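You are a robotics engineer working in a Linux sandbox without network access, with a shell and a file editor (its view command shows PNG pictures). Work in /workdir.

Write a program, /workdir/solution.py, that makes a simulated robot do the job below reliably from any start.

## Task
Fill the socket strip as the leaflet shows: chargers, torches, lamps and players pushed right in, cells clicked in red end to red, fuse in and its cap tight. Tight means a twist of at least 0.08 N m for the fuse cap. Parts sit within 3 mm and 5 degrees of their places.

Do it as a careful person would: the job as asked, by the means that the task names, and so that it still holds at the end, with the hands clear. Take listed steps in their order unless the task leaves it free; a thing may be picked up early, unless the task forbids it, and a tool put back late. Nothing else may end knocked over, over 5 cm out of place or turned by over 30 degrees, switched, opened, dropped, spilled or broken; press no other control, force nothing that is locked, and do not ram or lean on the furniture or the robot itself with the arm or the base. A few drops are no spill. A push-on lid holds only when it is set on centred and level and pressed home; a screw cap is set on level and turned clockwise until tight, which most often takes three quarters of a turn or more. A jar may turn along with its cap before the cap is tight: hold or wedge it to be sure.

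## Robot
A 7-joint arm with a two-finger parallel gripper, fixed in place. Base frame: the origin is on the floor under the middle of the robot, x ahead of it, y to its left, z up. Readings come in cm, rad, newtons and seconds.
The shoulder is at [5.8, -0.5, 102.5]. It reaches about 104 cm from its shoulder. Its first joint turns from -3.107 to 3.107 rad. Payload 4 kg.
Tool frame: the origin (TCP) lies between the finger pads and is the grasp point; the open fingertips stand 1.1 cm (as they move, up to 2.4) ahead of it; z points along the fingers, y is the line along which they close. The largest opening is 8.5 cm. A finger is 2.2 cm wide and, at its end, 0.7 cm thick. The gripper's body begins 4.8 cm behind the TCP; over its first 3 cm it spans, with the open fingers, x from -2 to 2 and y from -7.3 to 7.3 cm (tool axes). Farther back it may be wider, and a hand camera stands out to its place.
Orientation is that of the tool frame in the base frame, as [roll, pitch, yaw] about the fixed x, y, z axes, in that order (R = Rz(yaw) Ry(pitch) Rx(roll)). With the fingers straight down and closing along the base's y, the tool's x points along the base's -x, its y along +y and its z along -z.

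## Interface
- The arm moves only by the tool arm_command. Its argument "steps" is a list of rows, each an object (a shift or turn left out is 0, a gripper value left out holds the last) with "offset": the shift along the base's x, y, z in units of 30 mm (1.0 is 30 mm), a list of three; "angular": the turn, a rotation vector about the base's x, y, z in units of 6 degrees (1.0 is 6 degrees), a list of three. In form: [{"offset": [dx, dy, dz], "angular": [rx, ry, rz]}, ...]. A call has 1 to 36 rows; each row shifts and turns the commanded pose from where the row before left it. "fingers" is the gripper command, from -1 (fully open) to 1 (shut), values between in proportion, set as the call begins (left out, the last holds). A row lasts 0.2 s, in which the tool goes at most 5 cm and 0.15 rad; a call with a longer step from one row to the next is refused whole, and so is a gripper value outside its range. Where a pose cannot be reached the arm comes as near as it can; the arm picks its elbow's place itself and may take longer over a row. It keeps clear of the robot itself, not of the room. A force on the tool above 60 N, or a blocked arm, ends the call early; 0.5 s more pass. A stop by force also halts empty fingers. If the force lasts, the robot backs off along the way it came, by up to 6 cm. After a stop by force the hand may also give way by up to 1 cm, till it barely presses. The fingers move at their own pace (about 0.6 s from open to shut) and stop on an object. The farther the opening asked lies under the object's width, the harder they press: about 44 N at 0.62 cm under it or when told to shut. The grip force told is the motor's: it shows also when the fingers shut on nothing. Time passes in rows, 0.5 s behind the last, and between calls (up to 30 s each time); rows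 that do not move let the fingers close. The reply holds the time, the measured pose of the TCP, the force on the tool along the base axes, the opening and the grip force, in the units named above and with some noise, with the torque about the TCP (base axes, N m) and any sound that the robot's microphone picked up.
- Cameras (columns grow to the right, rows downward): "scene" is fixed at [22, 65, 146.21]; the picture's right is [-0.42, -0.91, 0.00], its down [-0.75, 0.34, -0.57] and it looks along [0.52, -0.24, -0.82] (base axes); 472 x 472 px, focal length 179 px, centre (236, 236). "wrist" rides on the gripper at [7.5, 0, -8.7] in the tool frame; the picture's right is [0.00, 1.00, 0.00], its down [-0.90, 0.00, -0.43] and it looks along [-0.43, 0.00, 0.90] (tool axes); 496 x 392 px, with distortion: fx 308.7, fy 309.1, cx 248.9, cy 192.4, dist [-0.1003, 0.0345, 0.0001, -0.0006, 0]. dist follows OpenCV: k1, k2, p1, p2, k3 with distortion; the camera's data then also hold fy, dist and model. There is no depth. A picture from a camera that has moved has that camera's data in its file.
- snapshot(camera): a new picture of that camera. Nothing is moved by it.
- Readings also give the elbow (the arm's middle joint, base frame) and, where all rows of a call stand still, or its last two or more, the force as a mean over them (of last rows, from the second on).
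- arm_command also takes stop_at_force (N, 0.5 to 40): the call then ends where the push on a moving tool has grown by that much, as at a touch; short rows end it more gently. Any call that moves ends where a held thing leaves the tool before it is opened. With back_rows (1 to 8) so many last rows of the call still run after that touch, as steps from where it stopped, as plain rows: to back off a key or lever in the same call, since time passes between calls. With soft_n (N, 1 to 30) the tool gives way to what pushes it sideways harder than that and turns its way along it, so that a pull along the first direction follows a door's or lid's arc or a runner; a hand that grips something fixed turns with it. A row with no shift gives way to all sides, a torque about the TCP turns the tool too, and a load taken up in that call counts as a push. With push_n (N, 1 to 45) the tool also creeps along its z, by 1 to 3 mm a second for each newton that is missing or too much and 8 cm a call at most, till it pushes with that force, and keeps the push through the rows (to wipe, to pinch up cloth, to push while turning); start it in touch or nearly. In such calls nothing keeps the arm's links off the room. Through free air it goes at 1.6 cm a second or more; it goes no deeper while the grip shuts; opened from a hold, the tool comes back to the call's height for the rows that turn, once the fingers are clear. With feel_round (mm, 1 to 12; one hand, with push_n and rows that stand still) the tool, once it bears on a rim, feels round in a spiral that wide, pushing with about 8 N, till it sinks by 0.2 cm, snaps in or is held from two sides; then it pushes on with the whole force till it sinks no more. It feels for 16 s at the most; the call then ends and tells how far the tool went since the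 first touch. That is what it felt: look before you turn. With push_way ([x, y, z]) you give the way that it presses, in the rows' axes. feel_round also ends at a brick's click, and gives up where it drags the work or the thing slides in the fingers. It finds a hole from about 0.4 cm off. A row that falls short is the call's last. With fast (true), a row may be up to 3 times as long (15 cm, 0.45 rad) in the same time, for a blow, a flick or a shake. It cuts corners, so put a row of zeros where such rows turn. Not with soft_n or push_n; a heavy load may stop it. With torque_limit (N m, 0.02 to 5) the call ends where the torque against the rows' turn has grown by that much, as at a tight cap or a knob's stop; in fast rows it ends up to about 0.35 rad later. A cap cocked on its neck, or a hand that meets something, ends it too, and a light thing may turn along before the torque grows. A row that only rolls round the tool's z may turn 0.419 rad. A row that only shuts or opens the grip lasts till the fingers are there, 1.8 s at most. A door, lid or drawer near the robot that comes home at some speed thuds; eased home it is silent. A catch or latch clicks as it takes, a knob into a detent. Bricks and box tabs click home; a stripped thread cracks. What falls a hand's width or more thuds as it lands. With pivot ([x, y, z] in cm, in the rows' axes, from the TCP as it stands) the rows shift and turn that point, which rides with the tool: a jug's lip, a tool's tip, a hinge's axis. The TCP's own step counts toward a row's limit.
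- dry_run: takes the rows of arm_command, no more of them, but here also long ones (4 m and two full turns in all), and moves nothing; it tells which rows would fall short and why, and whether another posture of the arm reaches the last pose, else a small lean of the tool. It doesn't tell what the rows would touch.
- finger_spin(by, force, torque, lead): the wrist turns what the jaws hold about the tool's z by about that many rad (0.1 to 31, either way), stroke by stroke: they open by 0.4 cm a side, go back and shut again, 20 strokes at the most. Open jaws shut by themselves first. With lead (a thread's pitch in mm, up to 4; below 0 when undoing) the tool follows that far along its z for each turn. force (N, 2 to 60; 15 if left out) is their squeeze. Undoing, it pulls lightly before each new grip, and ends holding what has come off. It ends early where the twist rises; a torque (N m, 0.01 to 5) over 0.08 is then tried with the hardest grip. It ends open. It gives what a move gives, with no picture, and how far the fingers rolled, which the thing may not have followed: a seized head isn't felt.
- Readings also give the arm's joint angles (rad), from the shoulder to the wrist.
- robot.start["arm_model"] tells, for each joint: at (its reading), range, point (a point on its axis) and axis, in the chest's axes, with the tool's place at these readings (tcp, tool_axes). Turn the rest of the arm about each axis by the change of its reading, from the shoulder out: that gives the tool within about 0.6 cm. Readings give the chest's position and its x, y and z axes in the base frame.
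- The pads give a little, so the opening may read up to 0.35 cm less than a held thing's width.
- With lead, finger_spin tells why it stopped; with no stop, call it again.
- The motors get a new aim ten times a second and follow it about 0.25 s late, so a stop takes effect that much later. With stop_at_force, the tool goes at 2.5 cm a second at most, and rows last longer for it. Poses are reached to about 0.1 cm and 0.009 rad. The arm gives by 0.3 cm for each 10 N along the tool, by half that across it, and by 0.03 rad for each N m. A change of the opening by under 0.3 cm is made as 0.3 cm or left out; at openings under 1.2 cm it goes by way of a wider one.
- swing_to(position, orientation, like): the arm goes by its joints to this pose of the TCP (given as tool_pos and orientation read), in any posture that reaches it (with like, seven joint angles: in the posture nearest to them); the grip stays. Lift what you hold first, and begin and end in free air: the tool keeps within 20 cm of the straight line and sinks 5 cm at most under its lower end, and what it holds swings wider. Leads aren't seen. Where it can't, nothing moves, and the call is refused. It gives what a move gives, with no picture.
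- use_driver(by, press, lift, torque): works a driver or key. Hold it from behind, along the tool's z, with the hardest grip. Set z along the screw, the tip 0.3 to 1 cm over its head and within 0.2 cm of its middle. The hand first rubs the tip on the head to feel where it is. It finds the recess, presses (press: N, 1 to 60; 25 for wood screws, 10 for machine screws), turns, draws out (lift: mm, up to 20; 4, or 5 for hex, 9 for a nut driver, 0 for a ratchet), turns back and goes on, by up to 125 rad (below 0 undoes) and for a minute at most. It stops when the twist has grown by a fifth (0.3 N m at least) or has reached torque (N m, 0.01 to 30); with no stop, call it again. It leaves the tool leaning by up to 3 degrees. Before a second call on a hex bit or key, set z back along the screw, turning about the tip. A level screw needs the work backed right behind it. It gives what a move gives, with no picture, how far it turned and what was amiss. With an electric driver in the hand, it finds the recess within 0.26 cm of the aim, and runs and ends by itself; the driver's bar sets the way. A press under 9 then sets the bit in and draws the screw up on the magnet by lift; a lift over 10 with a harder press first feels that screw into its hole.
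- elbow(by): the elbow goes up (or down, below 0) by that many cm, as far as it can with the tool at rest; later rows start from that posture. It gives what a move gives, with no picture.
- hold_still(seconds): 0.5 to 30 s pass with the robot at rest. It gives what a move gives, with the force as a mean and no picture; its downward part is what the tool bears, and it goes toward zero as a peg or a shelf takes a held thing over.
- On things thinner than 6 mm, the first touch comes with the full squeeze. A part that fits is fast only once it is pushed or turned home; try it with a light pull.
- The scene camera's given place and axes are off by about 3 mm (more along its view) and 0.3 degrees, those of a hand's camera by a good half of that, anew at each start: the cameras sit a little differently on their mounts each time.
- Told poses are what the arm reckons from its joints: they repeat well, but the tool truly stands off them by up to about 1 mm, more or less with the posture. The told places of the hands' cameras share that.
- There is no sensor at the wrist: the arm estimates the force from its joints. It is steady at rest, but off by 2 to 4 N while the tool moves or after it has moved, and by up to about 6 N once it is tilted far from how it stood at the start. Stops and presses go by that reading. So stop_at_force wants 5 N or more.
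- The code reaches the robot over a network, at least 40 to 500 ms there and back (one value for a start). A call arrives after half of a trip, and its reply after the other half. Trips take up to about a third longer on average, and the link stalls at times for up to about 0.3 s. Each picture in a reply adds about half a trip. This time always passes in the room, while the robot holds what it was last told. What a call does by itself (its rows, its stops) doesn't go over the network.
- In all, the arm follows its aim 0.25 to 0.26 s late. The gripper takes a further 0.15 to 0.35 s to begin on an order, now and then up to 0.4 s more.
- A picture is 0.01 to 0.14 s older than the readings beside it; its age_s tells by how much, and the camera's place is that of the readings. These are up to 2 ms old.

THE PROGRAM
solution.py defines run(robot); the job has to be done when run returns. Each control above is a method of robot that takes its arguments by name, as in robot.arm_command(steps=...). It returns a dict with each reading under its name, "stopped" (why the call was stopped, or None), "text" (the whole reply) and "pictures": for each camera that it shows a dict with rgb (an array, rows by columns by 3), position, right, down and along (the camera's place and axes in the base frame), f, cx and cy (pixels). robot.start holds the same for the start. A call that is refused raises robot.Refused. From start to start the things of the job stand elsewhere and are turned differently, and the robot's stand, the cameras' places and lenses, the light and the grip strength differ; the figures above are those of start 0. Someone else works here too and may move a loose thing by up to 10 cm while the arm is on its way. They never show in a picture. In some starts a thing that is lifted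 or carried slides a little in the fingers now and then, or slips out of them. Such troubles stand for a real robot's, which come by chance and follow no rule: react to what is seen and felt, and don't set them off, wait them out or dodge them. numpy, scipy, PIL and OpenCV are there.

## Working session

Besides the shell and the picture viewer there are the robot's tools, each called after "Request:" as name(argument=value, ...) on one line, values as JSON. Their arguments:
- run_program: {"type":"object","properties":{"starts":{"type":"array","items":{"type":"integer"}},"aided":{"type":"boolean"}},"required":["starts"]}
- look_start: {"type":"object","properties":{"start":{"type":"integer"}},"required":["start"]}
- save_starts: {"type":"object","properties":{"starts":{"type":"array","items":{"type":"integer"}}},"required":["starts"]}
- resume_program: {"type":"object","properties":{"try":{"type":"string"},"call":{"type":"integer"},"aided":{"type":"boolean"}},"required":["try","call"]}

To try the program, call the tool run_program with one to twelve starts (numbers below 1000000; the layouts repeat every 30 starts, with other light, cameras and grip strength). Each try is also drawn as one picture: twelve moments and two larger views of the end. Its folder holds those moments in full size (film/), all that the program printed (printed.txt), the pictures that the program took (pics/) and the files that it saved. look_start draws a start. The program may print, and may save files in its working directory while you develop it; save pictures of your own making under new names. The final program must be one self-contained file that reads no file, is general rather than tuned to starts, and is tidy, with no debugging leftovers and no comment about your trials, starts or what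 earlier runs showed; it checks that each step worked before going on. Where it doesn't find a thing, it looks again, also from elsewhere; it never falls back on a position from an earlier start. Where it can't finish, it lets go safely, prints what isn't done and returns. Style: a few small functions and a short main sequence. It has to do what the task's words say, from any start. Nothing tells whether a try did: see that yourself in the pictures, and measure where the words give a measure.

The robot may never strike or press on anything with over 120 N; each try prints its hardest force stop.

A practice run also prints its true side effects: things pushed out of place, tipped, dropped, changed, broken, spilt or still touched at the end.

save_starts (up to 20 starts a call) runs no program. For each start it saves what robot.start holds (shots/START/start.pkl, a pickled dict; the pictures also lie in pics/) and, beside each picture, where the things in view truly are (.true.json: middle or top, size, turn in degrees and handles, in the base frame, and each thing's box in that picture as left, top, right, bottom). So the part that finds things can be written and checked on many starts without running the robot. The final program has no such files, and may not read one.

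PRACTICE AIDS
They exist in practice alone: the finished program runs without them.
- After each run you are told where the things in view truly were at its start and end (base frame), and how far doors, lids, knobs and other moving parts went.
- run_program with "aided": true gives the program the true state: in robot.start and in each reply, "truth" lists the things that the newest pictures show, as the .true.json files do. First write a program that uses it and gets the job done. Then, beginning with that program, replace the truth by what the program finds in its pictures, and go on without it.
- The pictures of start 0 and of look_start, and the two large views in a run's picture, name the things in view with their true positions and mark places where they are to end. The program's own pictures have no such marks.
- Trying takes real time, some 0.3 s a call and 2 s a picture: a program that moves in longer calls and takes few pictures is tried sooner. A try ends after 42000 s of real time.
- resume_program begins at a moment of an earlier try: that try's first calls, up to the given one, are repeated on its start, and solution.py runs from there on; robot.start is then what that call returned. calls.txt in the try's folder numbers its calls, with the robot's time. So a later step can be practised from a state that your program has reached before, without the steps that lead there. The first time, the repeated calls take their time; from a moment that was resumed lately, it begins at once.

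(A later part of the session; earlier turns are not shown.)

```bash
cd /workdir; cat src/f_work.py
```

```text
# ---------------------------------------------------------------- the work

STILL_THERE, GLIMPSED, FOUND = 0.3, 0.4, 0.5  # how well pictures have to agree
NEARLY_IN, TALLEST, FIRM, TIGHT, PATIENCE = 1.4, 9, 30, 0.28, 14
BEFORE_LAMP = {"green": "red torch", "orange": "pink player"}  # a tall lamp would be in the way of its neighbour


class Part:
    """A part of the job. Its goals are pairs of a pose and the part that has to be in first, if any. Its home is where
    it was first seen, its place the goal that it has been put into; it is fast there unless its click is still due."""

    def __init__(self, name, kind, goals):
        self.name, self.kind, self.goals = name, KINDS[kind], goals
        self.pose, self.home, self.place, self.false_leads = None, None, None, []
        self.fast, self.done, self.moves, self.setbacks = False, False, 0, 0

    @property
    def middle(self):
        return apply(self.pose, self.kind.shape.middle)

    def distance(self, point):
        return np.inf if self.pose is None else np.linalg.norm(self.middle - point)

    def search_area(self):
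        """The height map but for the false leads and, if the part is as blue as they are, the neighbour's things."""
        leads = [np.hypot(MAP_X - x, MAP_Y - y) > 2 for x, y, _ in self.false_leads]
        return np.all([(MAP_X < NEIGHBOURS_X - 1) | (self.kind.colour != "blue"), *leads], axis=0)

    def toppled(self):
        return self.pose is None or angle(self.pose[:3, 2], Z) > 12


class Workcell:
    """The arm, its camera and the parts on the bench."""

    def __init__(self, robot, parts):
        self.robot, self.arm, self.parts, self.rng = robot, Arm(robot), parts, np.random.default_rng(0)
        self.camera_shift = pose((self.arm.told() @ CAMERA)[:3, 3] - robot.start["pictures"]["wrist"]["position"])
        self.mount, self.white, self.unknown_height, self.leaflet_y = np.eye(4), None, TALLEST, LEAFLET_Y
        self.held = self.in_hand = self.held_width = self.sag = None

    # ---- moving and looking

    def ground(self, *without):
        heights = FURNITURE.copy()
        for part in self.parts:
            if part.pose is not None and part is not self.held and part not in without:
                pile(heights, part.kind.shape, part.pose)
        return heights

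    def obstacles(self, *without):
        sheet = 2 * (MAP_Y - self.leaflet_y)
        return np.max([self.ground(*without), NEIGHBOURS, sheet], axis=0).clip(self.unknown_height)

    def carried_points(self):
        """Points on the hand and on the held part; a part that has touched down early may hang that much lower."""
        if not self.held:
            return HAND
        part = apply(self.in_hand, self.held.kind.shape.surface(0.7))
        return np.float32(np.vstack([*hand_points(self.held_width), part, part + self.sag]))

    def steer(self, goal):
        """Leads the hand through free air; tells whether its joints let it get there."""
        there = self.arm.travel(route(self.arm, goal, self.carried_points(), self.obstacles()))
        if self.arm.reply["stopped"] and not self.arm.out_of_reach:
            raise Setback(f"the arm was stopped on its way ({self.arm.reply['stopped']})")
        return there

    def travel(self, goal):
        """Takes the hand to the goal; if need be the arm changes its posture high over the bench."""
        if not self.steer(goal):
            first, second = (pose([np.clip(p[0, 3], -12, 12), -5, 30], p[:3, :3]) for p in (self.arm.aim, goal))
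            self.steer(first)
            if not (self.arm.swing(second) and self.steer(goal)):
                raise Setback("the arm cannot get there")

    def look(self):
        view = View(self.robot.snapshot(camera="wrist")["pictures"]["wrist"])
        view.told = self.camera_shift @ view.told
        view.pose, view.tool = (inverse(self.arm.bench) @ view.told @ end for end in (self.mount, inverse(CAMERA)))
        hand = [apply(view.tool, points) for _, points in (*fingers(round(self.arm.width, 1)).solids, *PALM.solids)]
        view = view.without(hand, 9 if self.white is None else 4)
        view.balance(strip_white(view) if self.white is None else self.white)
        return view

    def look_at(self, points, distance, wanted, other=None, without=()):
        self.travel(vantage(self.arm, points, distance, wanted, self.obstacles(), self.ground(*without), other))
        return self.look()

    # ---- finding things

    def find_bench(self):
        """Looks down from high up where the scene camera suggests, and then to both sides, till the strip is found."""
        guess, _ = likely_bench(View(self.robot.start["pictures"]["scene"]), self.rng)
        bearing = np.degrees(np.arctan2(-guess[0, 3], guess[1, 3]))
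        for aside in (0, -30, 30, -60, 60, -90, 90):
            self.arm.bench = spun(Z, bearing + aside) @ pose([0, 60, TABLE_HEIGHT])
            with suppress(Setback):
                for height in (46, 38):
                    self.arm.swing(pose([0, -3, height]) @ spun(X, 180) @ inverse(CAMERA))
                    view = self.look()
                    view.pose = view.told
                    self.arm.bench, likeness = likely_bench(view, self.rng)
                    if likeness < 0.3:
                        raise Setback("the strip is not in view")
                return self.calibrate([self.look()])
        raise Setback("the socket strip was not found")

    def calibrate(self, views):
        """Looks at the strip from several sides, to learn where it is and how the camera sits on the hand."""
        for x, yaw, pitch in ((-14, 90, 25), (-10, 170, -10), (8, 90, -10), (4, 10, -10)):
            views.append(self.look_at(np.array([[x, STRIP_Y, STRIP_TOP]]), 24, spun(Z, yaw) @ spun(Y, -pitch) @ DOWN))
        bench, mount, fit = calibrated(views, self.arm.bench, np.eye(4))
        if fit < 0.4:
            raise Setback("the strip does not look as it should")
        self.arm.bench, self.mount, self.white = bench, mount, np.median([strip_white(view) for view in views], axis=0)

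    def survey(self):
        """Looks along the bench for the parts that are not in yet; if one is missing, also behind the strip."""
        self.unknown_height, views = TALLEST, []
        wanted = [part for part in self.parts if part.place is None or part.pose is None]
        for y, enough in ((-8, FOUND), (13, GLIMPSED)):
            views += [self.look_at(np.array([[x, y, 0]]), 37, spun(Z, 90) @ spun(Y, -pitch) @ DOWN)
                      for x, pitch in zip(np.linspace(-30, 33, 8), (30, 10) * 4)]
            self.leaflet_y = leaflet_foot(views[8:]) if y > STRIP_Y else self.leaflet_y
            for part in sorted(wanted, key=lambda part: (part.pose is None, -part.kind.shape.radius)):
                self.find(part, views, enough)
            wanted = [part for part in wanted if part.pose is None or part.false_leads]
            if not wanted:
                break
        self.unknown_height = 0

    def find(self, part, views, enough):
        ground, middle = self.ground(part), part.kind.shape.middle
        others = [other for other in self.parts if other is not part and other.pose is not None]
        alike = [apply(other.pose, points) for other in others for colour, points in other.kind.shape.solids
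                 if other.kind is part.kind or other.fast and colour == part.kind.colour]
        views = [view.without(alike, 1) for view in views]
        seats = [(TRUST_SEATED, at) for at in part.kind.seats
                 if ground[map_cells(apply(at, middle))] < apply(at, middle)[2]]
        seats += [] if part.place is None else [(TRUST_PLACED, seating(part.kind, part.place, views, ground))]
        spots = coloured_spots(part.kind, views, ground, part.search_area() & (MAP_Y < self.leaflet_y + 0.5))
        score, at = locate(part.kind, spots, seats, part.pose, part.search_area(), views, ground, self.rng)
        part.pose = part.kind.levelled(at) if score > enough else None
        part.home = part.pose if part.home is None else part.home

    def in_view(self, part):
        """Whether a new picture shows the part where it is thought to be."""
        return agreement(part.kind.shape, part.pose[None], [self.look()], 0.2, self.ground(part))[0] > STILL_THERE

    def examine(self, part):
        """Takes two close looks at the part and gives them; if it is not where it was, searches the bench for it."""
        for attempt in range(5):
            if part.pose is None or self.unknown_height:
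                self.survey()
            if part.pose is None:
                part.false_leads = []
                continue
            points, before, views = apply(part.pose, part.kind.shape.skin[0][::8]), part.middle, []
            yaw = self.rng.uniform(20, 160) if attempt or part.setbacks else np.clip(heading(self.arm.aim), 30, 150)
            for roll in (20, -20):
                wanted = spun(Z, yaw) @ DOWN @ spun(X, roll)
                views.append(self.look_at(points, 19, wanted, views[0] if views else None, [part]))
            self.find(part, views, FOUND)
            if part.distance(before) < 2:
                part.false_leads = []
                return views
            part.false_leads += [before] * (part.pose is None)
        part.moves += PATIENCE // 3
        raise Setback("it was not found")

    # ---- handling things

    def pick(self, part, tool, in_hand, width):
        self.travel(hover(tool, way_out(tool), HAND, self.obstacles()))
        if not self.in_view(part):
            raise Setback("it has been moved")
        self.arm.grip(width + 2 * GAP)
        if not (self.arm.lower(tool, 1.0) or self.arm.lower(tool, 1.0) or self.short_of(tool) < 0.25):
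            raise Setback("the fingers met something on their way down")
        self.arm.grip(0)
        if not -0.5 < self.arm.width - width < 0.3:
            raise Setback(f"the fingers closed to {self.arm.width} cm, not {width} cm")
        off = (inverse(tool) @ self.arm.tool)[:3, 3] * [1, 0, 1]
        self.held, self.in_hand, self.held_width, self.sag = part, pose(-off) @ in_hand, width, 0
        self.lift()
        if self.see_hold() > 1.1:
            raise Setback("it has slid too far to be carried")

    def lift(self):
        self.check_hold()
        self.arm.move(hover(self.arm.aim, Z, self.carried_points(), self.obstacles()), 0.8)
        self.check_hold()

    def check_hold(self):
        if self.held and (self.arm.width < max(self.held_width - 0.9, 0.2) or self.arm.lost_hold):
            self.held.pose, self.held = None, None
        if not self.held:
            raise Setback("it slipped out of the fingers")

    def let_go(self, play):
        """Opens the fingers by so much, draws them off, and opens them wide."""
        if self.held:
            self.held.pose = self.arm.tool @ self.in_hand
        self.arm.grip(self.arm.width + play)
        self.held = None
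        self.arm.move(hover(self.arm.aim, way_out(self.arm.aim), HAND, self.obstacles()), 1.0)
        self.arm.grip(OPEN)

    def see_hold(self):
        """Looks how far the part has slid down between the fingers; only a clear picture is believed."""
        view, slides = self.look(), np.arange(-0.2, max(2.1, self.held.kind.shape.radius), 0.1)
        poses = pose(-np.outer(slides, way_out(view.tool))) @ view.tool @ self.in_hand
        scores = agreement(self.held.kind.shape, poses, [view], 0.1)
        if scores.max() < 1.25 * scores[slides < 0.25].max():
            return 0
        self.in_hand = inverse(view.tool) @ poses[scores.argmax()]
        return slides[scores.argmax()]

    def carry(self, place, final):
        """Brings the held part over the place; gives the tool's pose with the part there."""
        planner = Planner(self.arm, self.held.kind, self.obstacles(), bold=True)
        for _ in range(3):
            tools, costs = planner.holds(place, inverse(self.in_hand)[None], [self.held_width], final)
            if costs.min() == np.inf:
                raise Setback("it cannot be put there as it is held")
            tool = tools[(costs + swing_angle(tools, self.arm.aim) / 120).argmin(), 0]
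            self.travel(hover(tool, Z, self.carried_points(), planner.heights))
            self.check_hold()
            if not self.see_hold():
                return tool
        raise Setback("it keeps sliding in the fingers")

    def short_of(self, tool):
        return self.arm.tool[2, 3] - tool[2, 3]

    def put(self, place, final):
        """Lowers the held part into its place; at its goal it is clicked in or screwed on."""
        kind, tool = self.held.kind, self.carry(place, final)
        self.arm.heard = ""
        self.arm.lower(tool, 2.8)
        self.check_hold()
        self.sag = -tool[2, :3] * self.short_of(tool)
        if final and kind is KINDS["cap"]:
            self.screw_on(tool)
        elif final and kind.push:
            self.click_in(tool, kind)
        elif final or kind.is_seat(place):
            self.ease_in(tool, kind)
        self.check_hold()
        if final:
            self.held.place, self.held.fast = place, self.arm.clicked or not kind.push
        self.let_go(0.45 if final and kind.push else 0.9)

    def click_in(self, tool, kind):
        """Pushes the part in. A plug that is in its hole but takes more than the pads can hold is left standing."""
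        if self.short_of(tool) > kind.entry and not self.arm.clicked:
            self.arm.seek(tool)
            self.check_hold()
        if self.arm.press(FIRM):
            return
        if self.short_of(tool) > kind.entry or kind.push <= FIRM:
            raise Setback("it did not click in")
        self.arm.press(kind.push, tool[2, 3] - 0.1)

    def ease_in(self, tool, kind):
        """Gets a part that fits loosely so far into its hole that it drops the rest of the way."""
        if self.short_of(tool) > kind.entry and kind is KINDS["fuse"]:
            self.arm.feel_round()
        elif self.short_of(tool) > kind.entry:
            self.arm.seek(tool)
            self.arm.press(12)
        if self.short_of(tool) > kind.entry:
            raise Setback("it did not go down into its place")

    def screw_on(self, tool):
        """Sets the cap on its thread and turns it clockwise, stroke by stroke, till three strokes running end at the
        torque. The open hand comes back from beyond a stroke's start, so that the wrist's friction is not taken for
        a twist."""
        self.arm.feel_round()
        if self.short_of(tool) > self.held.kind.entry:
            raise Setback("it did not go onto its thread")
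        start, turned, stops = pose(self.arm.tool[:3, 3] - 0.05 * Z, tool[:3, :3]), 0.0, 0
        axis = pose(apply(start @ self.in_hand, np.zeros(3)))

        def stroke(first, last):
            steps = np.linspace(first, last, int(abs(last - first) / 5) + 2)[1:]
            return pose(np.outer(turned + steps, -Z * PITCH / 360)) @ axis @ spun(Z, -steps) @ inverse(axis) @ start

        self.arm.move(start, 0.2)
        while turned < 6 * 360:
            self.arm.follow(stroke(0, 15 * STROKE), torque_limit=TIGHT + 0.04 * stops)
            stops, gone = (stops + 1) * ("torque" in str(self.arm.reply["stopped"])), swing_angle(self.arm.tool, start)
            if stops > 2 and turned < 180:
                self.arm.follow(stroke(gone, -min(turned, 45)))
                raise Setback("it jammed on its thread")
            if stops > 2 and gone < 25:
                return
            turned += gone
            self.arm.grip(self.held_width + 2 * GAP)
            self.arm.follow(np.concatenate([stroke(gone, -8), stroke(-8, 0)]))
            self.arm.grip(0)
            self.check_hold()
        raise Setback("it does not get tight")

    def press_home(self, part):
        """Presses with the shut fingers on a part that stands high or askew, and draws its top to where it belongs."""
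        top = np.append(part.middle[:2], self.ground()[map_cells(part.middle)])
        tool = Planner(self.arm, part.kind, self.obstacles(part), bold=True).fingertips(top)
        self.travel(hover(tool, Z, HAND, self.obstacles()))
        self.arm.grip(0)
        self.arm.heard = ""
        if self.arm.lower(raised(tool, -1.0), 2.2):
            part.fast = False
        elif not part.fast or part.pose[2, 3] > part.place[2, 3] + 0.3:
            part.fast |= self.arm.press(part.kind.push + 4)
        self.arm.move(raised(self.arm.aim, -0.7), 0.2)
        self.arm.move(pose((apply(part.place @ inverse(part.pose), top) - top) * [1, 1, 0]) @ self.arm.aim, 0.2)
        self.arm.move(hover(self.arm.aim, Z, HAND, self.obstacles()), 0.5)
        self.arm.grip(OPEN)

    def confirm(self, part):
        """Checks from close by that the part sits in its place now that the hand is off it, and helps it if need be."""
        for _ in range(3):
            part.pose = part.place
            views = self.examine(part)
            if part.distance(apply(part.place, part.kind.shape.middle)) > NEARLY_IN:
                part.fast = False
                break
            part.pose = seating(part.kind, part.place, views, self.ground(part))
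            if part.fast and part.pose is part.place:
                break
            with suppress(Cramped):
                self.press_home(part)
        if not part.fast:
            part.place = None
            raise Setback("it does not sit in its place")
        part.pose, part.done = part.place, True

    # ---- the steps

    def goals(self, part):
        """The goals that are ready for the part; first those on the side that matches its side of the tray."""
        ready = [None] + [other.name for other in self.parts if other.done]
        taken = [other.place for other in self.parts if other is not part]
        free = [at for at, host in part.goals if host in ready and not any(place is at for place in taken)]
        side = 0 if part.home is None else part.home[1, 3] - SHELF_Y
        return sorted(free, key=lambda at: side * (STRIP_Y - at[1, 3]))

    def whim(self, part):
        """Draws extra costs for the planner, larger with each setback, so that a retry may differ."""
        return lambda count: 2 * part.setbacks * self.rng.random(count)

    def take(self, part, goal):
        """Picks the part up so that it can go to the goal or to a place on the way; gives that place."""
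        grasp, place = Planner(self.arm, part.kind, self.obstacles(part)).first_move(part.pose, goal, self.whim(part))
        self.pick(part, *grasp)
        return place

    def put_aside(self, keep_clear=0):
        planner = Planner(self.arm, self.held.kind, np.maximum(self.obstacles(), keep_clear), bold=True)
        self.put(planner.way_station(self.arm.tool @ self.in_hand, self.in_hand, self.held_width), False)

    def shove(self, part):
        """Slides the part along with the shut fingers."""
        start, end = Planner(self.arm, part.kind, self.obstacles(part)).shove(part.pose, self.whim(part))
        self.travel(hover(start, Z, HAND, self.obstacles()))
        self.arm.grip(0)
        if self.arm.lower(start, 1.0) or self.short_of(start) < 0.25:
            self.arm.move(end, 0.5, stop_at_force=2 * TOUCH)
            back = pose(unit((start - end)[:3, 3]))
            part.pose = back @ pose((self.arm.tool - start)[:3, 3]) @ part.pose
            self.arm.move(back @ self.arm.aim, 0.5)
        self.arm.move(hover(self.arm.aim, Z, HAND, self.obstacles()), 1.0)
        self.arm.grip(OPEN)

    def make_room(self, part):
        """For a part that the hand cannot get at: moves its nearest neighbour away or, if that is no help, the part."""
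        near = [other for other in self.parts
                if other.place is None and other is not part and other.distance(part.middle) < 10]
        part.setbacks += 1
        if not near or not Planner(self.arm, part.kind, self.obstacles(part, *near)).can_take(part.pose):
            return self.shove(part)
        other = min(near, key=lambda other: other.distance(part.middle))
        self.examine(other)
        self.take(other, other.pose)
        self.put_aside(np.float32(np.hypot(MAP_X - part.middle[0], MAP_Y - part.middle[1]) < 8) * TALLEST)

    def advance(self, part):
        """Takes the part to its goal or, if no one grasp serves for that, to a place on the way."""
        if part.place is not None:
            return self.confirm(part)
        self.examine(part)
        goals = self.goals(part)
        try:
            place = self.take(part, goals[0])
        except Cramped:
            return self.make_room(part)
        final = np.allclose(place, goals[0])
        for place in (goals[:1] * 2 + goals[::-1] + goals[:1] if final else [place] * 2):
            try:
                self.put(place, final)
            except Setback as setback:
                print(f"{part.name}: {setback}")
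                self.lift()
            else:
                return self.confirm(part) if final else None
        part.setbacks += 1
        self.put_aside()

    def recover(self):
        """Sets down whatever is still in the hand and draws the hand off. The bench has to be surveyed anew."""
        with suppress(Setback):
            self.check_hold()
            self.arm.move(raised(self.arm.aim, -self.arm.aim[2, 3]), 0.5, stop_at_force=TOUCH)
        with suppress(Setback):
            self.let_go(0.9)
        self.unknown_height = TALLEST

    def fit(self, step):
        """Works through the parts of a step, those that stand upright first, and starts a part over after a setback."""
        while left := [part for part in step if not part.done and part.moves < PATIENCE and self.goals(part)]:
            part = min(left, key=lambda part: part.setbacks + part.toppled())
            part.moves += 1
            try:
                self.advance(part)
            except Setback as setback:
                print(f"{part.name}: {setback}")
                part.setbacks += 1
                self.recover()

    def go_over(self):
        """Checks the parts that can rock once more, as the work beside them may have nudged them."""
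        parts = [part for part in self.parts if part.done and part.kind.play]
        for part in parts:
            part.done, part.moves = False, 0
        self.fit(parts)


def leaflet():
    """The parts, step by step."""
    sockets = {colour: pose([x + 0.07 * (colour in PORTS), STRIP_Y, STRIP_TOP])
               for colour, x in zip(CHARGER_ORDER, SOCKET_X)}
    ports = {colour: [(sockets[host] @ pose([x, 0, CHARGER_TOP]), BEFORE_LAMP.get(colour, f"{host} charger"))]
             for host in PORTS for colour, x in zip(PORTS[host], PORT_X)}
    bays = [(sockets[host] @ pose([-0.1, y, BAY_FLOOR + 0.72]) @ ON_X, f"{host} charger")
            for host in ("teal", "purple") for y in BAY_Y]
    gadgets = (("blue player", "red torch", "green lamp"), ("pink player", "orange lamp", "yellow torch"))
    return [[Part("fuse", "fuse", [(pose([HOLDER_X, STRIP_Y, 3.15]), None)])],
            [Part("fuse cap", "cap", [(pose([HOLDER_X, STRIP_Y, 4.0]), "fuse")])],
            [Part(f"{colour} charger", colour, [(sockets[colour], None)]) for colour in CHARGER_ORDER],
            [Part(f"cell {number}", "cell", bays) for number in (1, 2, 3, 4)],
            *([Part(name, name.split()[0], ports[name.split()[0]]) for name in names] for names in gadgets)]


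def run(robot):
    steps = leaflet()
    cell = Workcell(robot, [part for step in steps for part in step])
    try:
        cell.find_bench()
        for step in steps:
            cell.fit(step)
        cell.go_over()
        cell.travel(pose([0, 0, 32]) @ spun(Z, 90) @ spun(Y, -25) @ DOWN)
    except Setback as setback:
        print(f"Stopped: {setback}")
    missing = [part.name for part in cell.parts if not part.done]
    print(f"Not done: {', '.join(missing)}." if missing else "All parts are in.")
```

```bash
cd /workdir; cat src/a_geometry.py src/b_things.py src/bb_kinds.py
```

```text
"""Fill a socket strip as its leaflet shows. Lengths are in cm; poses are 4x4 matrices."""
from contextlib import suppress
from copy import copy
from functools import cached_property, lru_cache
from itertools import product

import cv2
import numpy as np
from scipy.ndimage import maximum_filter1d, minimum_filter1d
from scipy.optimize import linprog
from scipy.spatial import ConvexHull, KDTree
from scipy.spatial.transform import Rotation

# ---------------------------------------------------------------- geometry

X, Y, Z = np.eye(3)
DEG = np.pi / 180


def unit(v):
    return v / np.maximum(np.linalg.norm(v, axis=-1, keepdims=True), 1e-9)


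def turn(vector):
    return Rotation.from_rotvec(vector).as_matrix()


def turn_vector(rotation):
    return Rotation.from_matrix(rotation).as_rotvec()


def pose(position=(0, 0, 0), rotation=np.eye(3)):
    """One pose, or a stack of poses."""
    position, rotation = np.asarray(position, float), np.asarray(rotation)
    out = np.zeros(np.broadcast_shapes(position.shape[:-1], rotation.shape[:-2]) + (4, 4))
    out[..., :3, :3], out[..., :3, 3], out[..., 3, 3] = rotation, position, 1
    return out


def spun(axis, degrees):
    return pose(rotation=turn(np.multiply.outer(np.asarray(degrees) * DEG, axis)))


def inverse(p):
    return np.linalg.inv(p)


def apply(p, points):
    """The points moved by a pose, or by each pose of a stack."""
    points = np.asarray(points)
    return points @ np.swapaxes(p[..., :3, :3], -1, -2) + (p[..., :3, 3] if points.ndim == 1 else p[..., None, :3, 3])


def nudged(poses, centre, change):
    """The poses shifted by change[:3] and turned by change[3:] about their own point 'centre'."""
    rotation = turn(change[..., 3:].reshape(-1, 3)).reshape(change.shape[:-1] + (3, 3)) @ poses[..., :3, :3]
    return pose(poses[..., :3, 3] + (poses[..., :3, :3] - rotation) @ centre + change[..., :3], rotation)


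def swing_angle(a, b):
    """The angle in degrees between the orientations of poses."""
    return np.degrees(np.arccos(np.clip(((a[..., :3, :3] * b[..., :3, :3]).sum((-1, -2)) - 1) / 2, -1, 1)))


def raised(p, height):
    return pose(Z * height) @ p


def angle(a, b):
    return np.degrees(np.arccos(np.clip(unit(a) @ unit(b), -1, 1)))


def sphere(count):
    z = 1 - (2 * np.arange(count) + 1) / count
    around = np.arange(count) * np.pi * (3 - 5 ** 0.5)
    return np.column_stack([np.sqrt(1 - z * z) * np.cos(around), np.sqrt(1 - z * z) * np.sin(around), z])


def spread(weights, count):
    """Indices drawn evenly in proportion to the weights, and where in its share each draw fell."""
    ends = np.cumsum(weights)
    marks = (np.arange(count) + 0.5) / count * ends[-1]
    index = np.searchsorted(ends, marks)
    return index, (ends[index] - marks) / weights[index]


def box(x, y, size_x, size_y, z0, z1, rounding=0.0):
    signs = np.array(list(product((-1, 1), repeat=3)))
    half = np.array([size_x, size_y, z1 - z0]) / 2 - rounding
    steps = np.arange(4 if rounding else 1) * 30 * DEG
    octant = np.array([[np.cos(a) * np.cos(b), np.sin(a) * np.cos(b), np.sin(b)] for a in steps for b in steps])
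    return (signs[:, None] * (half + rounding * octant)).reshape(-1, 3) + [x, y, (z0 + z1) / 2]


def rod(*rings, x=0.0, y=0.0):
    """A body of revolution through rings of (radius, height)."""
    around = np.arange(20) * 18 * DEG
    return np.array([[x + r * np.cos(a), y + r * np.sin(a), z] for r, z in rings for a in around])


def mark(x, y, size_x, size_y, z):
    return box(x, y, size_x, size_y, z - 0.05, z + 0.005)


class Shape:
    """A thing made of convex solids, each given as (colour, corner points)."""

    def __init__(self, *solids):
        self.solids = solids
        self.hulls = [ConvexHull(points) for _, points in solids]
        planes = [np.unique(hull.equations.round(4), axis=0) for hull in self.hulls]
        self.planes = np.vstack(planes).astype(np.float32)
        self.first = np.cumsum([0] + [len(p) for p in planes[:-1]])
        self.corners = np.vstack([hull.points[hull.vertices] for hull in self.hulls])
        self.middle = (self.corners.min(0) + self.corners.max(0)) / 2
        self.radius = np.linalg.norm(self.corners - self.middle, axis=1).max()

    def distance(self, points):
        """How far the points lie outside the shape at least; negative inside."""
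        heights = self.planes[:, :3] @ np.float32(points).T + self.planes[:, 3:]
        return np.maximum.reduceat(heights, self.first).min(0)

    def hides(self, points, eye):
        """Whether the shape stands between each point and the eye."""
        start = self.planes[:, :3] @ np.float32(points).T + self.planes[:, 3:]
        end = self.planes[:, :3] @ np.float32(eye)[:, None] + self.planes[:, 3:]
        crossing = start / (start - end + np.float32(1e-9))
        enter = np.maximum.reduceat(np.where(start > 0, np.where(end > 0, 1, crossing), 0), self.first)
        leave = np.minimum.reduceat(np.where(end > 0, np.where(start > 0, 0, crossing), 1), self.first)
        return (enter < leave).any(0)

    @lru_cache(maxsize=None)
    def surface(self, spacing):
        """Points all over the outside, about this far apart."""
        rows = []
        for hull in self.hulls:
            for a, b, c in hull.points[hull.simplices]:
                count = int(1.4 * max(np.linalg.norm(side) for side in (b - a, c - a, c - b)) / spacing) + 1
                i, j = np.triu_indices(count + 1)
                rows.append(a + (np.outer(i, b - a) + np.outer(count - j, c - a)) / count)
        points = np.vstack([self.corners, *rows])
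        points = points[np.unique(np.round(points / spacing), axis=0, return_index=True)[1]]
        return points[self.distance(points) > -0.02]

    @cached_property
    def edges(self):
        """Points along all edges: place, direction, the normals on both sides, the solid's number."""
        rows = []
        for number, hull in enumerate(self.hulls):
            face, corner = np.nonzero(hull.neighbors > np.arange(len(hull.neighbors))[:, None])
            a, b = (hull.points[hull.simplices[face, (corner + k) % 3]] for k in (1, 2))
            left, right = hull.equations[face, :3], hull.equations[hull.neighbors[face, corner], :3]
            length = np.linalg.norm(b - a, axis=1) * ((left * right).sum(1) < 0.999)
            i, share = spread(length, int(length.sum() / np.clip(hull.area / 200, 0.15, 0.6)))
            points = a[i] + (b - a)[i] * share[:, None]
            rows.append((points, unit(b - a)[i], left[i], right[i], np.full(len(i), number)))
        columns = [np.concatenate(c) for c in zip(*rows)]
        outside = self.distance(columns[0] + 0.02 * unit(columns[2] + columns[3])) > 0
        return [c[outside] for c in columns]

    @cached_property
    def skin(self):
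        """Points on the outer faces, denser on small solids: place, normal, the solid's number."""
        rng, rows = np.random.default_rng(0), []
        for number, hull in enumerate(self.hulls):
            corners = hull.points[hull.simplices]
            area = np.linalg.norm(np.cross(corners[:, 1] - corners[:, 0], corners[:, 2] - corners[:, 0]), axis=1)
            i, _ = spread(area, int(20 * hull.area ** 0.6) + 10)
            shares = rng.dirichlet([1.5] * 3, len(i))
            rows.append(((corners[i] * shares[..., None]).sum(1), hull.equations[i, :3], np.full(len(i), number)))
        columns = [np.concatenate(c) for c in zip(*rows)]
        outside = self.distance(columns[0] + 0.002 * columns[1]) > 0
        return [c[outside] for c in columns]

    def outline(self, eye):
        """The edge points seen from the eye: place, direction, outward side, the solid's number."""
        points, along, left, right, number = self.edges
        sight = unit(eye - points)
        front_left, front_right = (sight * left).sum(1) > 0, (sight * right).sum(1) > 0
        sharp = (left * right).sum(1) < 0.5
        i = np.flatnonzero((front_left != front_right) | (front_left & sharp))
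        bulge = unit(left[i] + right[i])
        seen = ~self.hides(points[i] + 0.02 * bulge, eye)
        i, bulge = i[seen], bulge[seen]
        side = unit(np.cross(along[i], sight[i]))
        side *= np.where((side * bulge).sum(1) < 0, -1, 1)[:, None]
        return points[i], along[i], side, number[i]

    def faces(self, eye):
        """The skin points seen from the eye: place, how squarely it is seen, the solid's number."""
        points, normals, number = self.skin
        facing = (unit(eye - points) * normals).sum(1)
        i = np.flatnonzero(facing > 0.05)
        i = i[~self.hides(points[i] + 0.002 * normals[i], eye)]
        return points[i], facing[i], number[i]


# ---------------------------------------------------------------- the things of the job
# Bench frame: x along the strip from its fuse end, y away from the robot, z up from the table top.

STRIP_Y, STRIP_TOP = 9.5, 4.0
SOCKET_X = -13.43 + 8.2 * np.arange(5)
HOLDER_X, NECK_TOP = -22.33, 4.57
RAIL_TOP, TRAY_TOP, RACK_TOP, SHELF_Y = 3.0, 0.75, 1.6, -8.5
SLOT_X = -28.61 + 5.0 * np.arange(6)
CUP_X, CRADLES = 24.36, ((9.35, -6.25), (9.4, -10.75), (17.85, -6.35), (17.85, -10.6))
TABLE_HEIGHT, TABLE_FRONT, WALL_X, LEAFLET_Y, NEIGHBOURS_X = 73.0, -16.5, -42.0, 16.5, 38.0
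CHARGER_TOP, BAY_FLOOR, PLUG, PITCH = 3.6, 2.75, 0.9, 0.15
CHARGER_ORDER = ("black", "teal", "white", "purple", "grey")
PORTS = {"black": ("red", "green"), "white": ("blue", "yellow"), "grey": ("pink", "orange")}
PORT_X, BAY_Y = (-1.4, 1.4), (-1.5, 1.5)
PINS = ((1.18, 0.0, 0.8, 0.4, 2.3), (-1.04, 1.11, 0.4, 0.64, 1.8), (-1.04, -1.11, 0.4, 0.64, 1.8))


def pins():
    return [("brass", box(x, y, sx, sy, -length, 0)) for x, y, sx, sy, length in PINS]


def usb_charger(colour):
    marks = [("hole", mark(x, 0, 0.56, 1.35, CHARGER_TOP)) for x in PORT_X]
    marks += [(c, mark(x, -1.56, 1.42, 0.74, CHARGER_TOP)) for x, c in zip(PORT_X, PORTS[colour])]
    return Shape((colour, box(0, 0, 5.2, 4.8, 0, CHARGER_TOP, 0.4)), *marks, *pins())


def cell_charger(colour):
    solids = [(colour, box(0, 0, 6.8, 5.2, 0, BAY_FLOOR, 0.25)), ("steel", mark(2.0, 0, 1.05, 0.22, BAY_FLOOR)),
              ("steel", mark(-2.0, 0, 0.85, 0.22, BAY_FLOOR))]
    for y in BAY_Y:
        solids += [(colour, box(x, y, 0.49, 1.55, BAY_FLOOR - 0.2, 3.98)) for x in (-2.81, 2.81)]
        solids += [(colour, box(x, y + side, 0.6, 0.28, BAY_FLOOR - 0.2, 3.53))
                   for x in (-1.9, 1.9) for side in (-0.9, 0.9)]
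        solids += [("red", mark(2.81, y, 0.5, 1.56, 4.0))]
    return Shape(*solids, *pins())


def gadget(*solids):
    return Shape(*solids, ("steel", box(0, 0, 0.45, 1.2, -PLUG, 0)))


def torch(colour):
    return gadget((colour, box(0, 0, 1.2, 2.0, 0, 4.55, 0.25)), (colour, rod((0.72, 4.5), (1.03, 5.15), (1.05, 6.0))),
                  ("steel", rod((0.88, 5.95), (0.88, 6.005))))


def lamp(colour):
    return gadget((colour, box(0, 0, 1.2, 2.0, 0, 3.5, 0.25)), ("white", box(0, 0, 1.0, 1.8, 3.1, 7.2, 0.37)))


def player(colour):
    wheel = apply(pose([0, 0, 1.69]) @ spun(Y, 90), rod((0.7, -0.615), (0.7, 0.615)))
    screen = box(0, 0, 1.22, 1.6, 3.17, 5.0)
    return gadget((colour, box(0, 0, 1.2, 2.5, 0, 5.6, 0.3)), ("steel", screen), ("steel", wheel))


def strip():
    solids = [("white", box(1.96, STRIP_Y, 43.78, 6.4, -0.5, STRIP_TOP, 0.5)),
              ("white", box(-22.5, STRIP_Y, 5.15, 6.4, -0.5, 3.1, 0.5))]
    for colour, rings in (("black", ((1.2, 3.1), (1.2, 3.95))), ("brass", ((0.72, 3.9), (0.72, NECK_TOP))),
                          ("hole", ((0.345, 4.5), (0.345, NECK_TOP + 0.005)))):
        solids.append((colour, rod(*rings, x=HOLDER_X, y=STRIP_Y)))
    for x0, colour in zip(SOCKET_X, CHARGER_ORDER):
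        solids += [("hole", mark(x0 + x, STRIP_Y + y, sx + 0.11, sy + 0.11, STRIP_TOP)) for x, y, sx, sy, _ in PINS]
        solids.append((colour, mark(x0, STRIP_Y - 2.25, 2.55, 0.83, STRIP_TOP)))
    return Shape(*solids)


def stands():
    solids = [box(0, 0, 52, 6, 0, 0.5), box(0, 2, 52, 0.66, 0.5, RAIL_TOP), box(0, -2, 52, 0.66, 0.5, RAIL_TOP),
              box(-16.1, SHELF_Y, 30, 4, 0, RACK_TOP), box(18.45, SHELF_Y, 26, 8, 0, TRAY_TOP),
              rod((0.9, TRAY_TOP), (0.9, 1.67), x=CUP_X, y=SHELF_Y)]
    solids += [box(x, y, 4.3, 1.0, TRAY_TOP, 1.15) for x, y in CRADLES]
    solids += [box(x + end, y + side, 0.6, 0.4, TRAY_TOP, 1.6)
               for (x, y), end, side in product(CRADLES, (-1.85, 1.85), (-0.85, 0.85))]
    return Shape(*[("wood", points) for points in solids])


STRIP, STANDS = strip(), stands()
STRIP_MARKS = Shape(*[solid for solid in STRIP.solids if solid[0] != "white"])
FUSE = Shape(("brown", rod((0.3, 0.5), (0.3, 2.0))), ("steel", rod((0.31, 0), (0.31, 0.5))),
             ("steel", rod((0.31, 2.0), (0.31, 2.5))))
CAP = Shape(("black", rod((1.32, 0), (1.3, 1.9), (1.12, 2.17))), ("black", rod((1.1, 2.12), (1.1, 2.175))),
            ("void", rod((0.78, -0.005), (0.78, 0.05))))
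CELL = Shape(("white", rod((0.72, -2.42), (0.72, 1.2))), ("red", rod((0.72, 1.2), (0.72, 2.44))))
SHAPES = {"black": usb_charger("black"), "white": usb_charger("white"), "grey": usb_charger("grey"),
          "teal": cell_charger("teal"), "purple": cell_charger("purple"),
          "red": torch("red"), "yellow": torch("yellow"), "green": lamp("green"), "orange": lamp("orange"),
          "blue": player("blue"), "pink": player("pink")}


def finger_reach(width):
    """How far the fingertips stand ahead of the TCP."""
    return np.sqrt(32.5 - (width / 2 - 0.52) ** 2) - 3.25


@lru_cache(maxsize=None)
def fingers(width):
    tip, inner, solids = finger_reach(width), width / 2, []
    for side in (-1, 1):
        def link(half, *outline):
            return "black", np.array([[x, side * y, z] for x in (-half, half) for y, z in outline])
        solids += [link(1.1, (inner, tip), (inner + 0.68, tip), (inner, tip - 3.8), (inner + 0.68, tip - 3.8)),
                   link(0.8, (inner + 0.6, tip - 0.4), (inner + 1.2, tip - 1.0), (inner + 1.6, tip - 3.8),
                        (inner + 0.6, tip - 3.8)),
                   link(1.6, (inner + 0.2, tip - 4.1), (inner + 1.6, tip - 3.8), (inner + 3.1, tip - 4.7),
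                        (max(inner + 3.3, 5.4), -5.2), (max(inner + 2, 6.4), -7.5), (5.0, -9.5), (0.5, -9.5))]
    return Shape(*solids)


PALM = Shape(("black", box(0, 0, 4.2, 8.8, -9.0, -4.8)))
WRIST = Shape(*PALM.solids, ("black", rod((3.8, -8.2), (3.9, -14.0))),
              ("white", rod((4.7, -14.0), (4.9, -36.0))), ("black", box(1.9, 0, 15.8, 3.8, -13.5, -7.9)),
              ("white", box(4.2, 0, 8.4, 9.4, -19.0, -13.5)))
CAMERA = pose([7.5, 0, -8.7]) @ spun(Y, -25.53) @ spun(Z, 90)


SAME, FLIPPED, ROUND = spun(Z, [0]), spun(Z, [0, 180]), spun(Z, np.arange(0, 360, 15))
UPRIGHT, OVERTURNED, ON_X, ON_Y = np.eye(4), spun(X, 180), spun(Y, 90), spun(X, 90)
ACROSS_X, ACROSS_Y, LENGTHWISE = spun(Z, 90), np.eye(4), spun(X, 90)


class Kind:
    """A sort of part.

    twins: the turns that leave it alike. rests: the ways that it may be found. lying: the ways that it may be put
    on the table. seats: where the stands hold it. pinches: (closing direction, height on the part, how far the
    fingertips reach past that, how far the pads may be off to the side, cost). lean: how far the hand may lean
    when it puts the part in. push: the force that clicks it in, if any. entry: within this height of its goal it
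    is surely in its hole. drop: how far it may fall into its goal. play: by how many degrees it can rock there.
    """

    def __init__(self, shape, colour, twins, rests, lying, seats, pinches, lean, push=0, entry=0.45, drop=0, play=0):
        self.shape, self.colour, self.twins, self.pinches = shape, colour, twins, pinches
        self.lean, self.push, self.entry, self.drop, self.play = lean, push, entry, drop, play
        self.rests, self.lying = (np.array([raised(p, -apply(p, shape.corners)[:, 2].min()) for p in ways])
                                  for ways in (rests, lying))
        self.seats = np.reshape(seats, (-1, 4, 4))
        body = next(points for own, points in shape.solids if own == colour)
        self.anchor, self.size = (body.min(0) + body.max(0)) / 2, np.median(np.ptp(body, axis=0))

    @cached_property
    def grasps(self):
        """The tool's poses in the part's frame, the part's width between the pads, and the costs."""
        points, rows = self.shape.surface(0.3), []
        turns = (spun(Y, np.arange(0, 360, 10))[:, None] @ FLIPPED).reshape(-1, 4, 4)
        for (closing, height, bite, slide, cost), deep, aside in product(self.pinches, (1, 0.55, 0.2), (0, -1, 1)):
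            for tips in raised(closing, height) @ turns @ pose([aside * slide, 0, deep * bite]):
                x, y, z = apply(inverse(tips), points).T
                firm, width = (round(2 * abs(y[(abs(x) < 1.1 + rim) & (z < rim)]).max(initial=0), 1)
                               for rim in (-0.15, 0.15))
                if width < min(firm + 0.12, 7.7) and z[abs(x) < 2.6].min() > -4.2 - finger_reach(width):
                    tool = tips @ pose(-Z * finger_reach(width))
                    rows.append((tool, width, cost + 3 * (1 - deep) + 0.7 * abs(aside)))
        return [np.array(column) for column in zip(*rows)]

    def is_seat(self, place):
        return any(np.allclose(place, seat) for seat in self.seats)

    def levelled(self, at):
        """The same pose; a round part is turned about its axis so that its y lies level."""
        if self.twins is not ROUND:
            return at
        axis = at[:3, 2]
        side = unit(np.cross(Z if abs(axis[2]) < 0.98 else -X, axis))
        return pose(at[:3, 3], np.column_stack([np.cross(side, axis), side, axis]))


def charger_kind(colour):
    sides, middle = [ON_X, ON_Y, inverse(ON_X), inverse(ON_Y)], 1.8 if colour in PORTS else 1.5
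    rails = [pose([x, 0, RAIL_TOP]) @ spun(Z, yaw) @ pose([-0.17, 0, 0])
             for x in np.arange(-20, 21, 5) for yaw in (0, 90, 180, 270)]
    pinches = [(ACROSS_Y, middle, 1.0, 1.0, 0), (ACROSS_X, middle, 1.0, 1.0, 0.5)]
    return Kind(SHAPES[colour], colour, SAME, [UPRIGHT] * 3 + [OVERTURNED] + sides, sides, rails, pinches, 25, 50, 1.6)


def gadget_kind(colour):
    shape = SHAPES[colour]
    top, slots = shape.corners[:, 2].max(), [pose([x, SHELF_Y, RACK_TOP]) for x in SLOT_X]
    pinches = [(ACROSS_Y, 3.3, 1.0, 0.65, 0), (ACROSS_Y, top - 1.0, 1.0, 0.65, 1.5),
               (ACROSS_X, 3.3, 1.0, 0.65, 1.5), (ACROSS_X, top - 0.8, 1.0, 0.65, 3),
               (LENGTHWISE, (top - PLUG) / 2, 0.8, 0.4, 4), (ACROSS_Y, 1.0, 1.0, 0.65, 5)]
    return Kind(shape, colour, FLIPPED, [UPRIGHT, ON_X, ON_X, ON_Y], [ON_X, ON_Y], slots, pinches, 52, 42, 0.66, play=6)


KINDS = {colour: charger_kind(colour) for colour in CHARGER_ORDER}
KINDS |= {colour: gadget_kind(colour) for pair in PORTS.values() for colour in pair}
KINDS["cell"] = Kind(CELL, "red", ROUND, [ON_X] * 4 + [UPRIGHT, OVERTURNED], [ON_X],
                     [pose([x, y, 1.87]) @ way for x, y in CRADLES for way in (ON_X, inverse(ON_X))],
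                     [(ACROSS_Y, 0, 0.36, 0.3, 0), (LENGTHWISE, 0, 0.5, 0.3, 6)], 25, 30, 0.9)
KINDS["cap"] = Kind(CAP, "black", ROUND, [UPRIGHT, OVERTURNED, ON_X, ON_X], [UPRIGHT, ON_X, OVERTURNED], [],
                    [(ACROSS_Y, 1.3, 0.7, 0.5, 0)], 25, entry=0.75)
KINDS["fuse"] = Kind(FUSE, "brown", ROUND, [UPRIGHT, ON_X], [ON_X], [pose([CUP_X, SHELF_Y, 0.8])],
                     [(ACROSS_Y, 2.0, 0.45, 0.75, 0), (ACROSS_Y, 2.0, 0.2, 1.0, 3), (ACROSS_Y, 0.5, 0.2, 0.75, 4),
                      (LENGTHWISE, 1.25, 0.2, 0.75, 6)], 52, drop=0.55)
```

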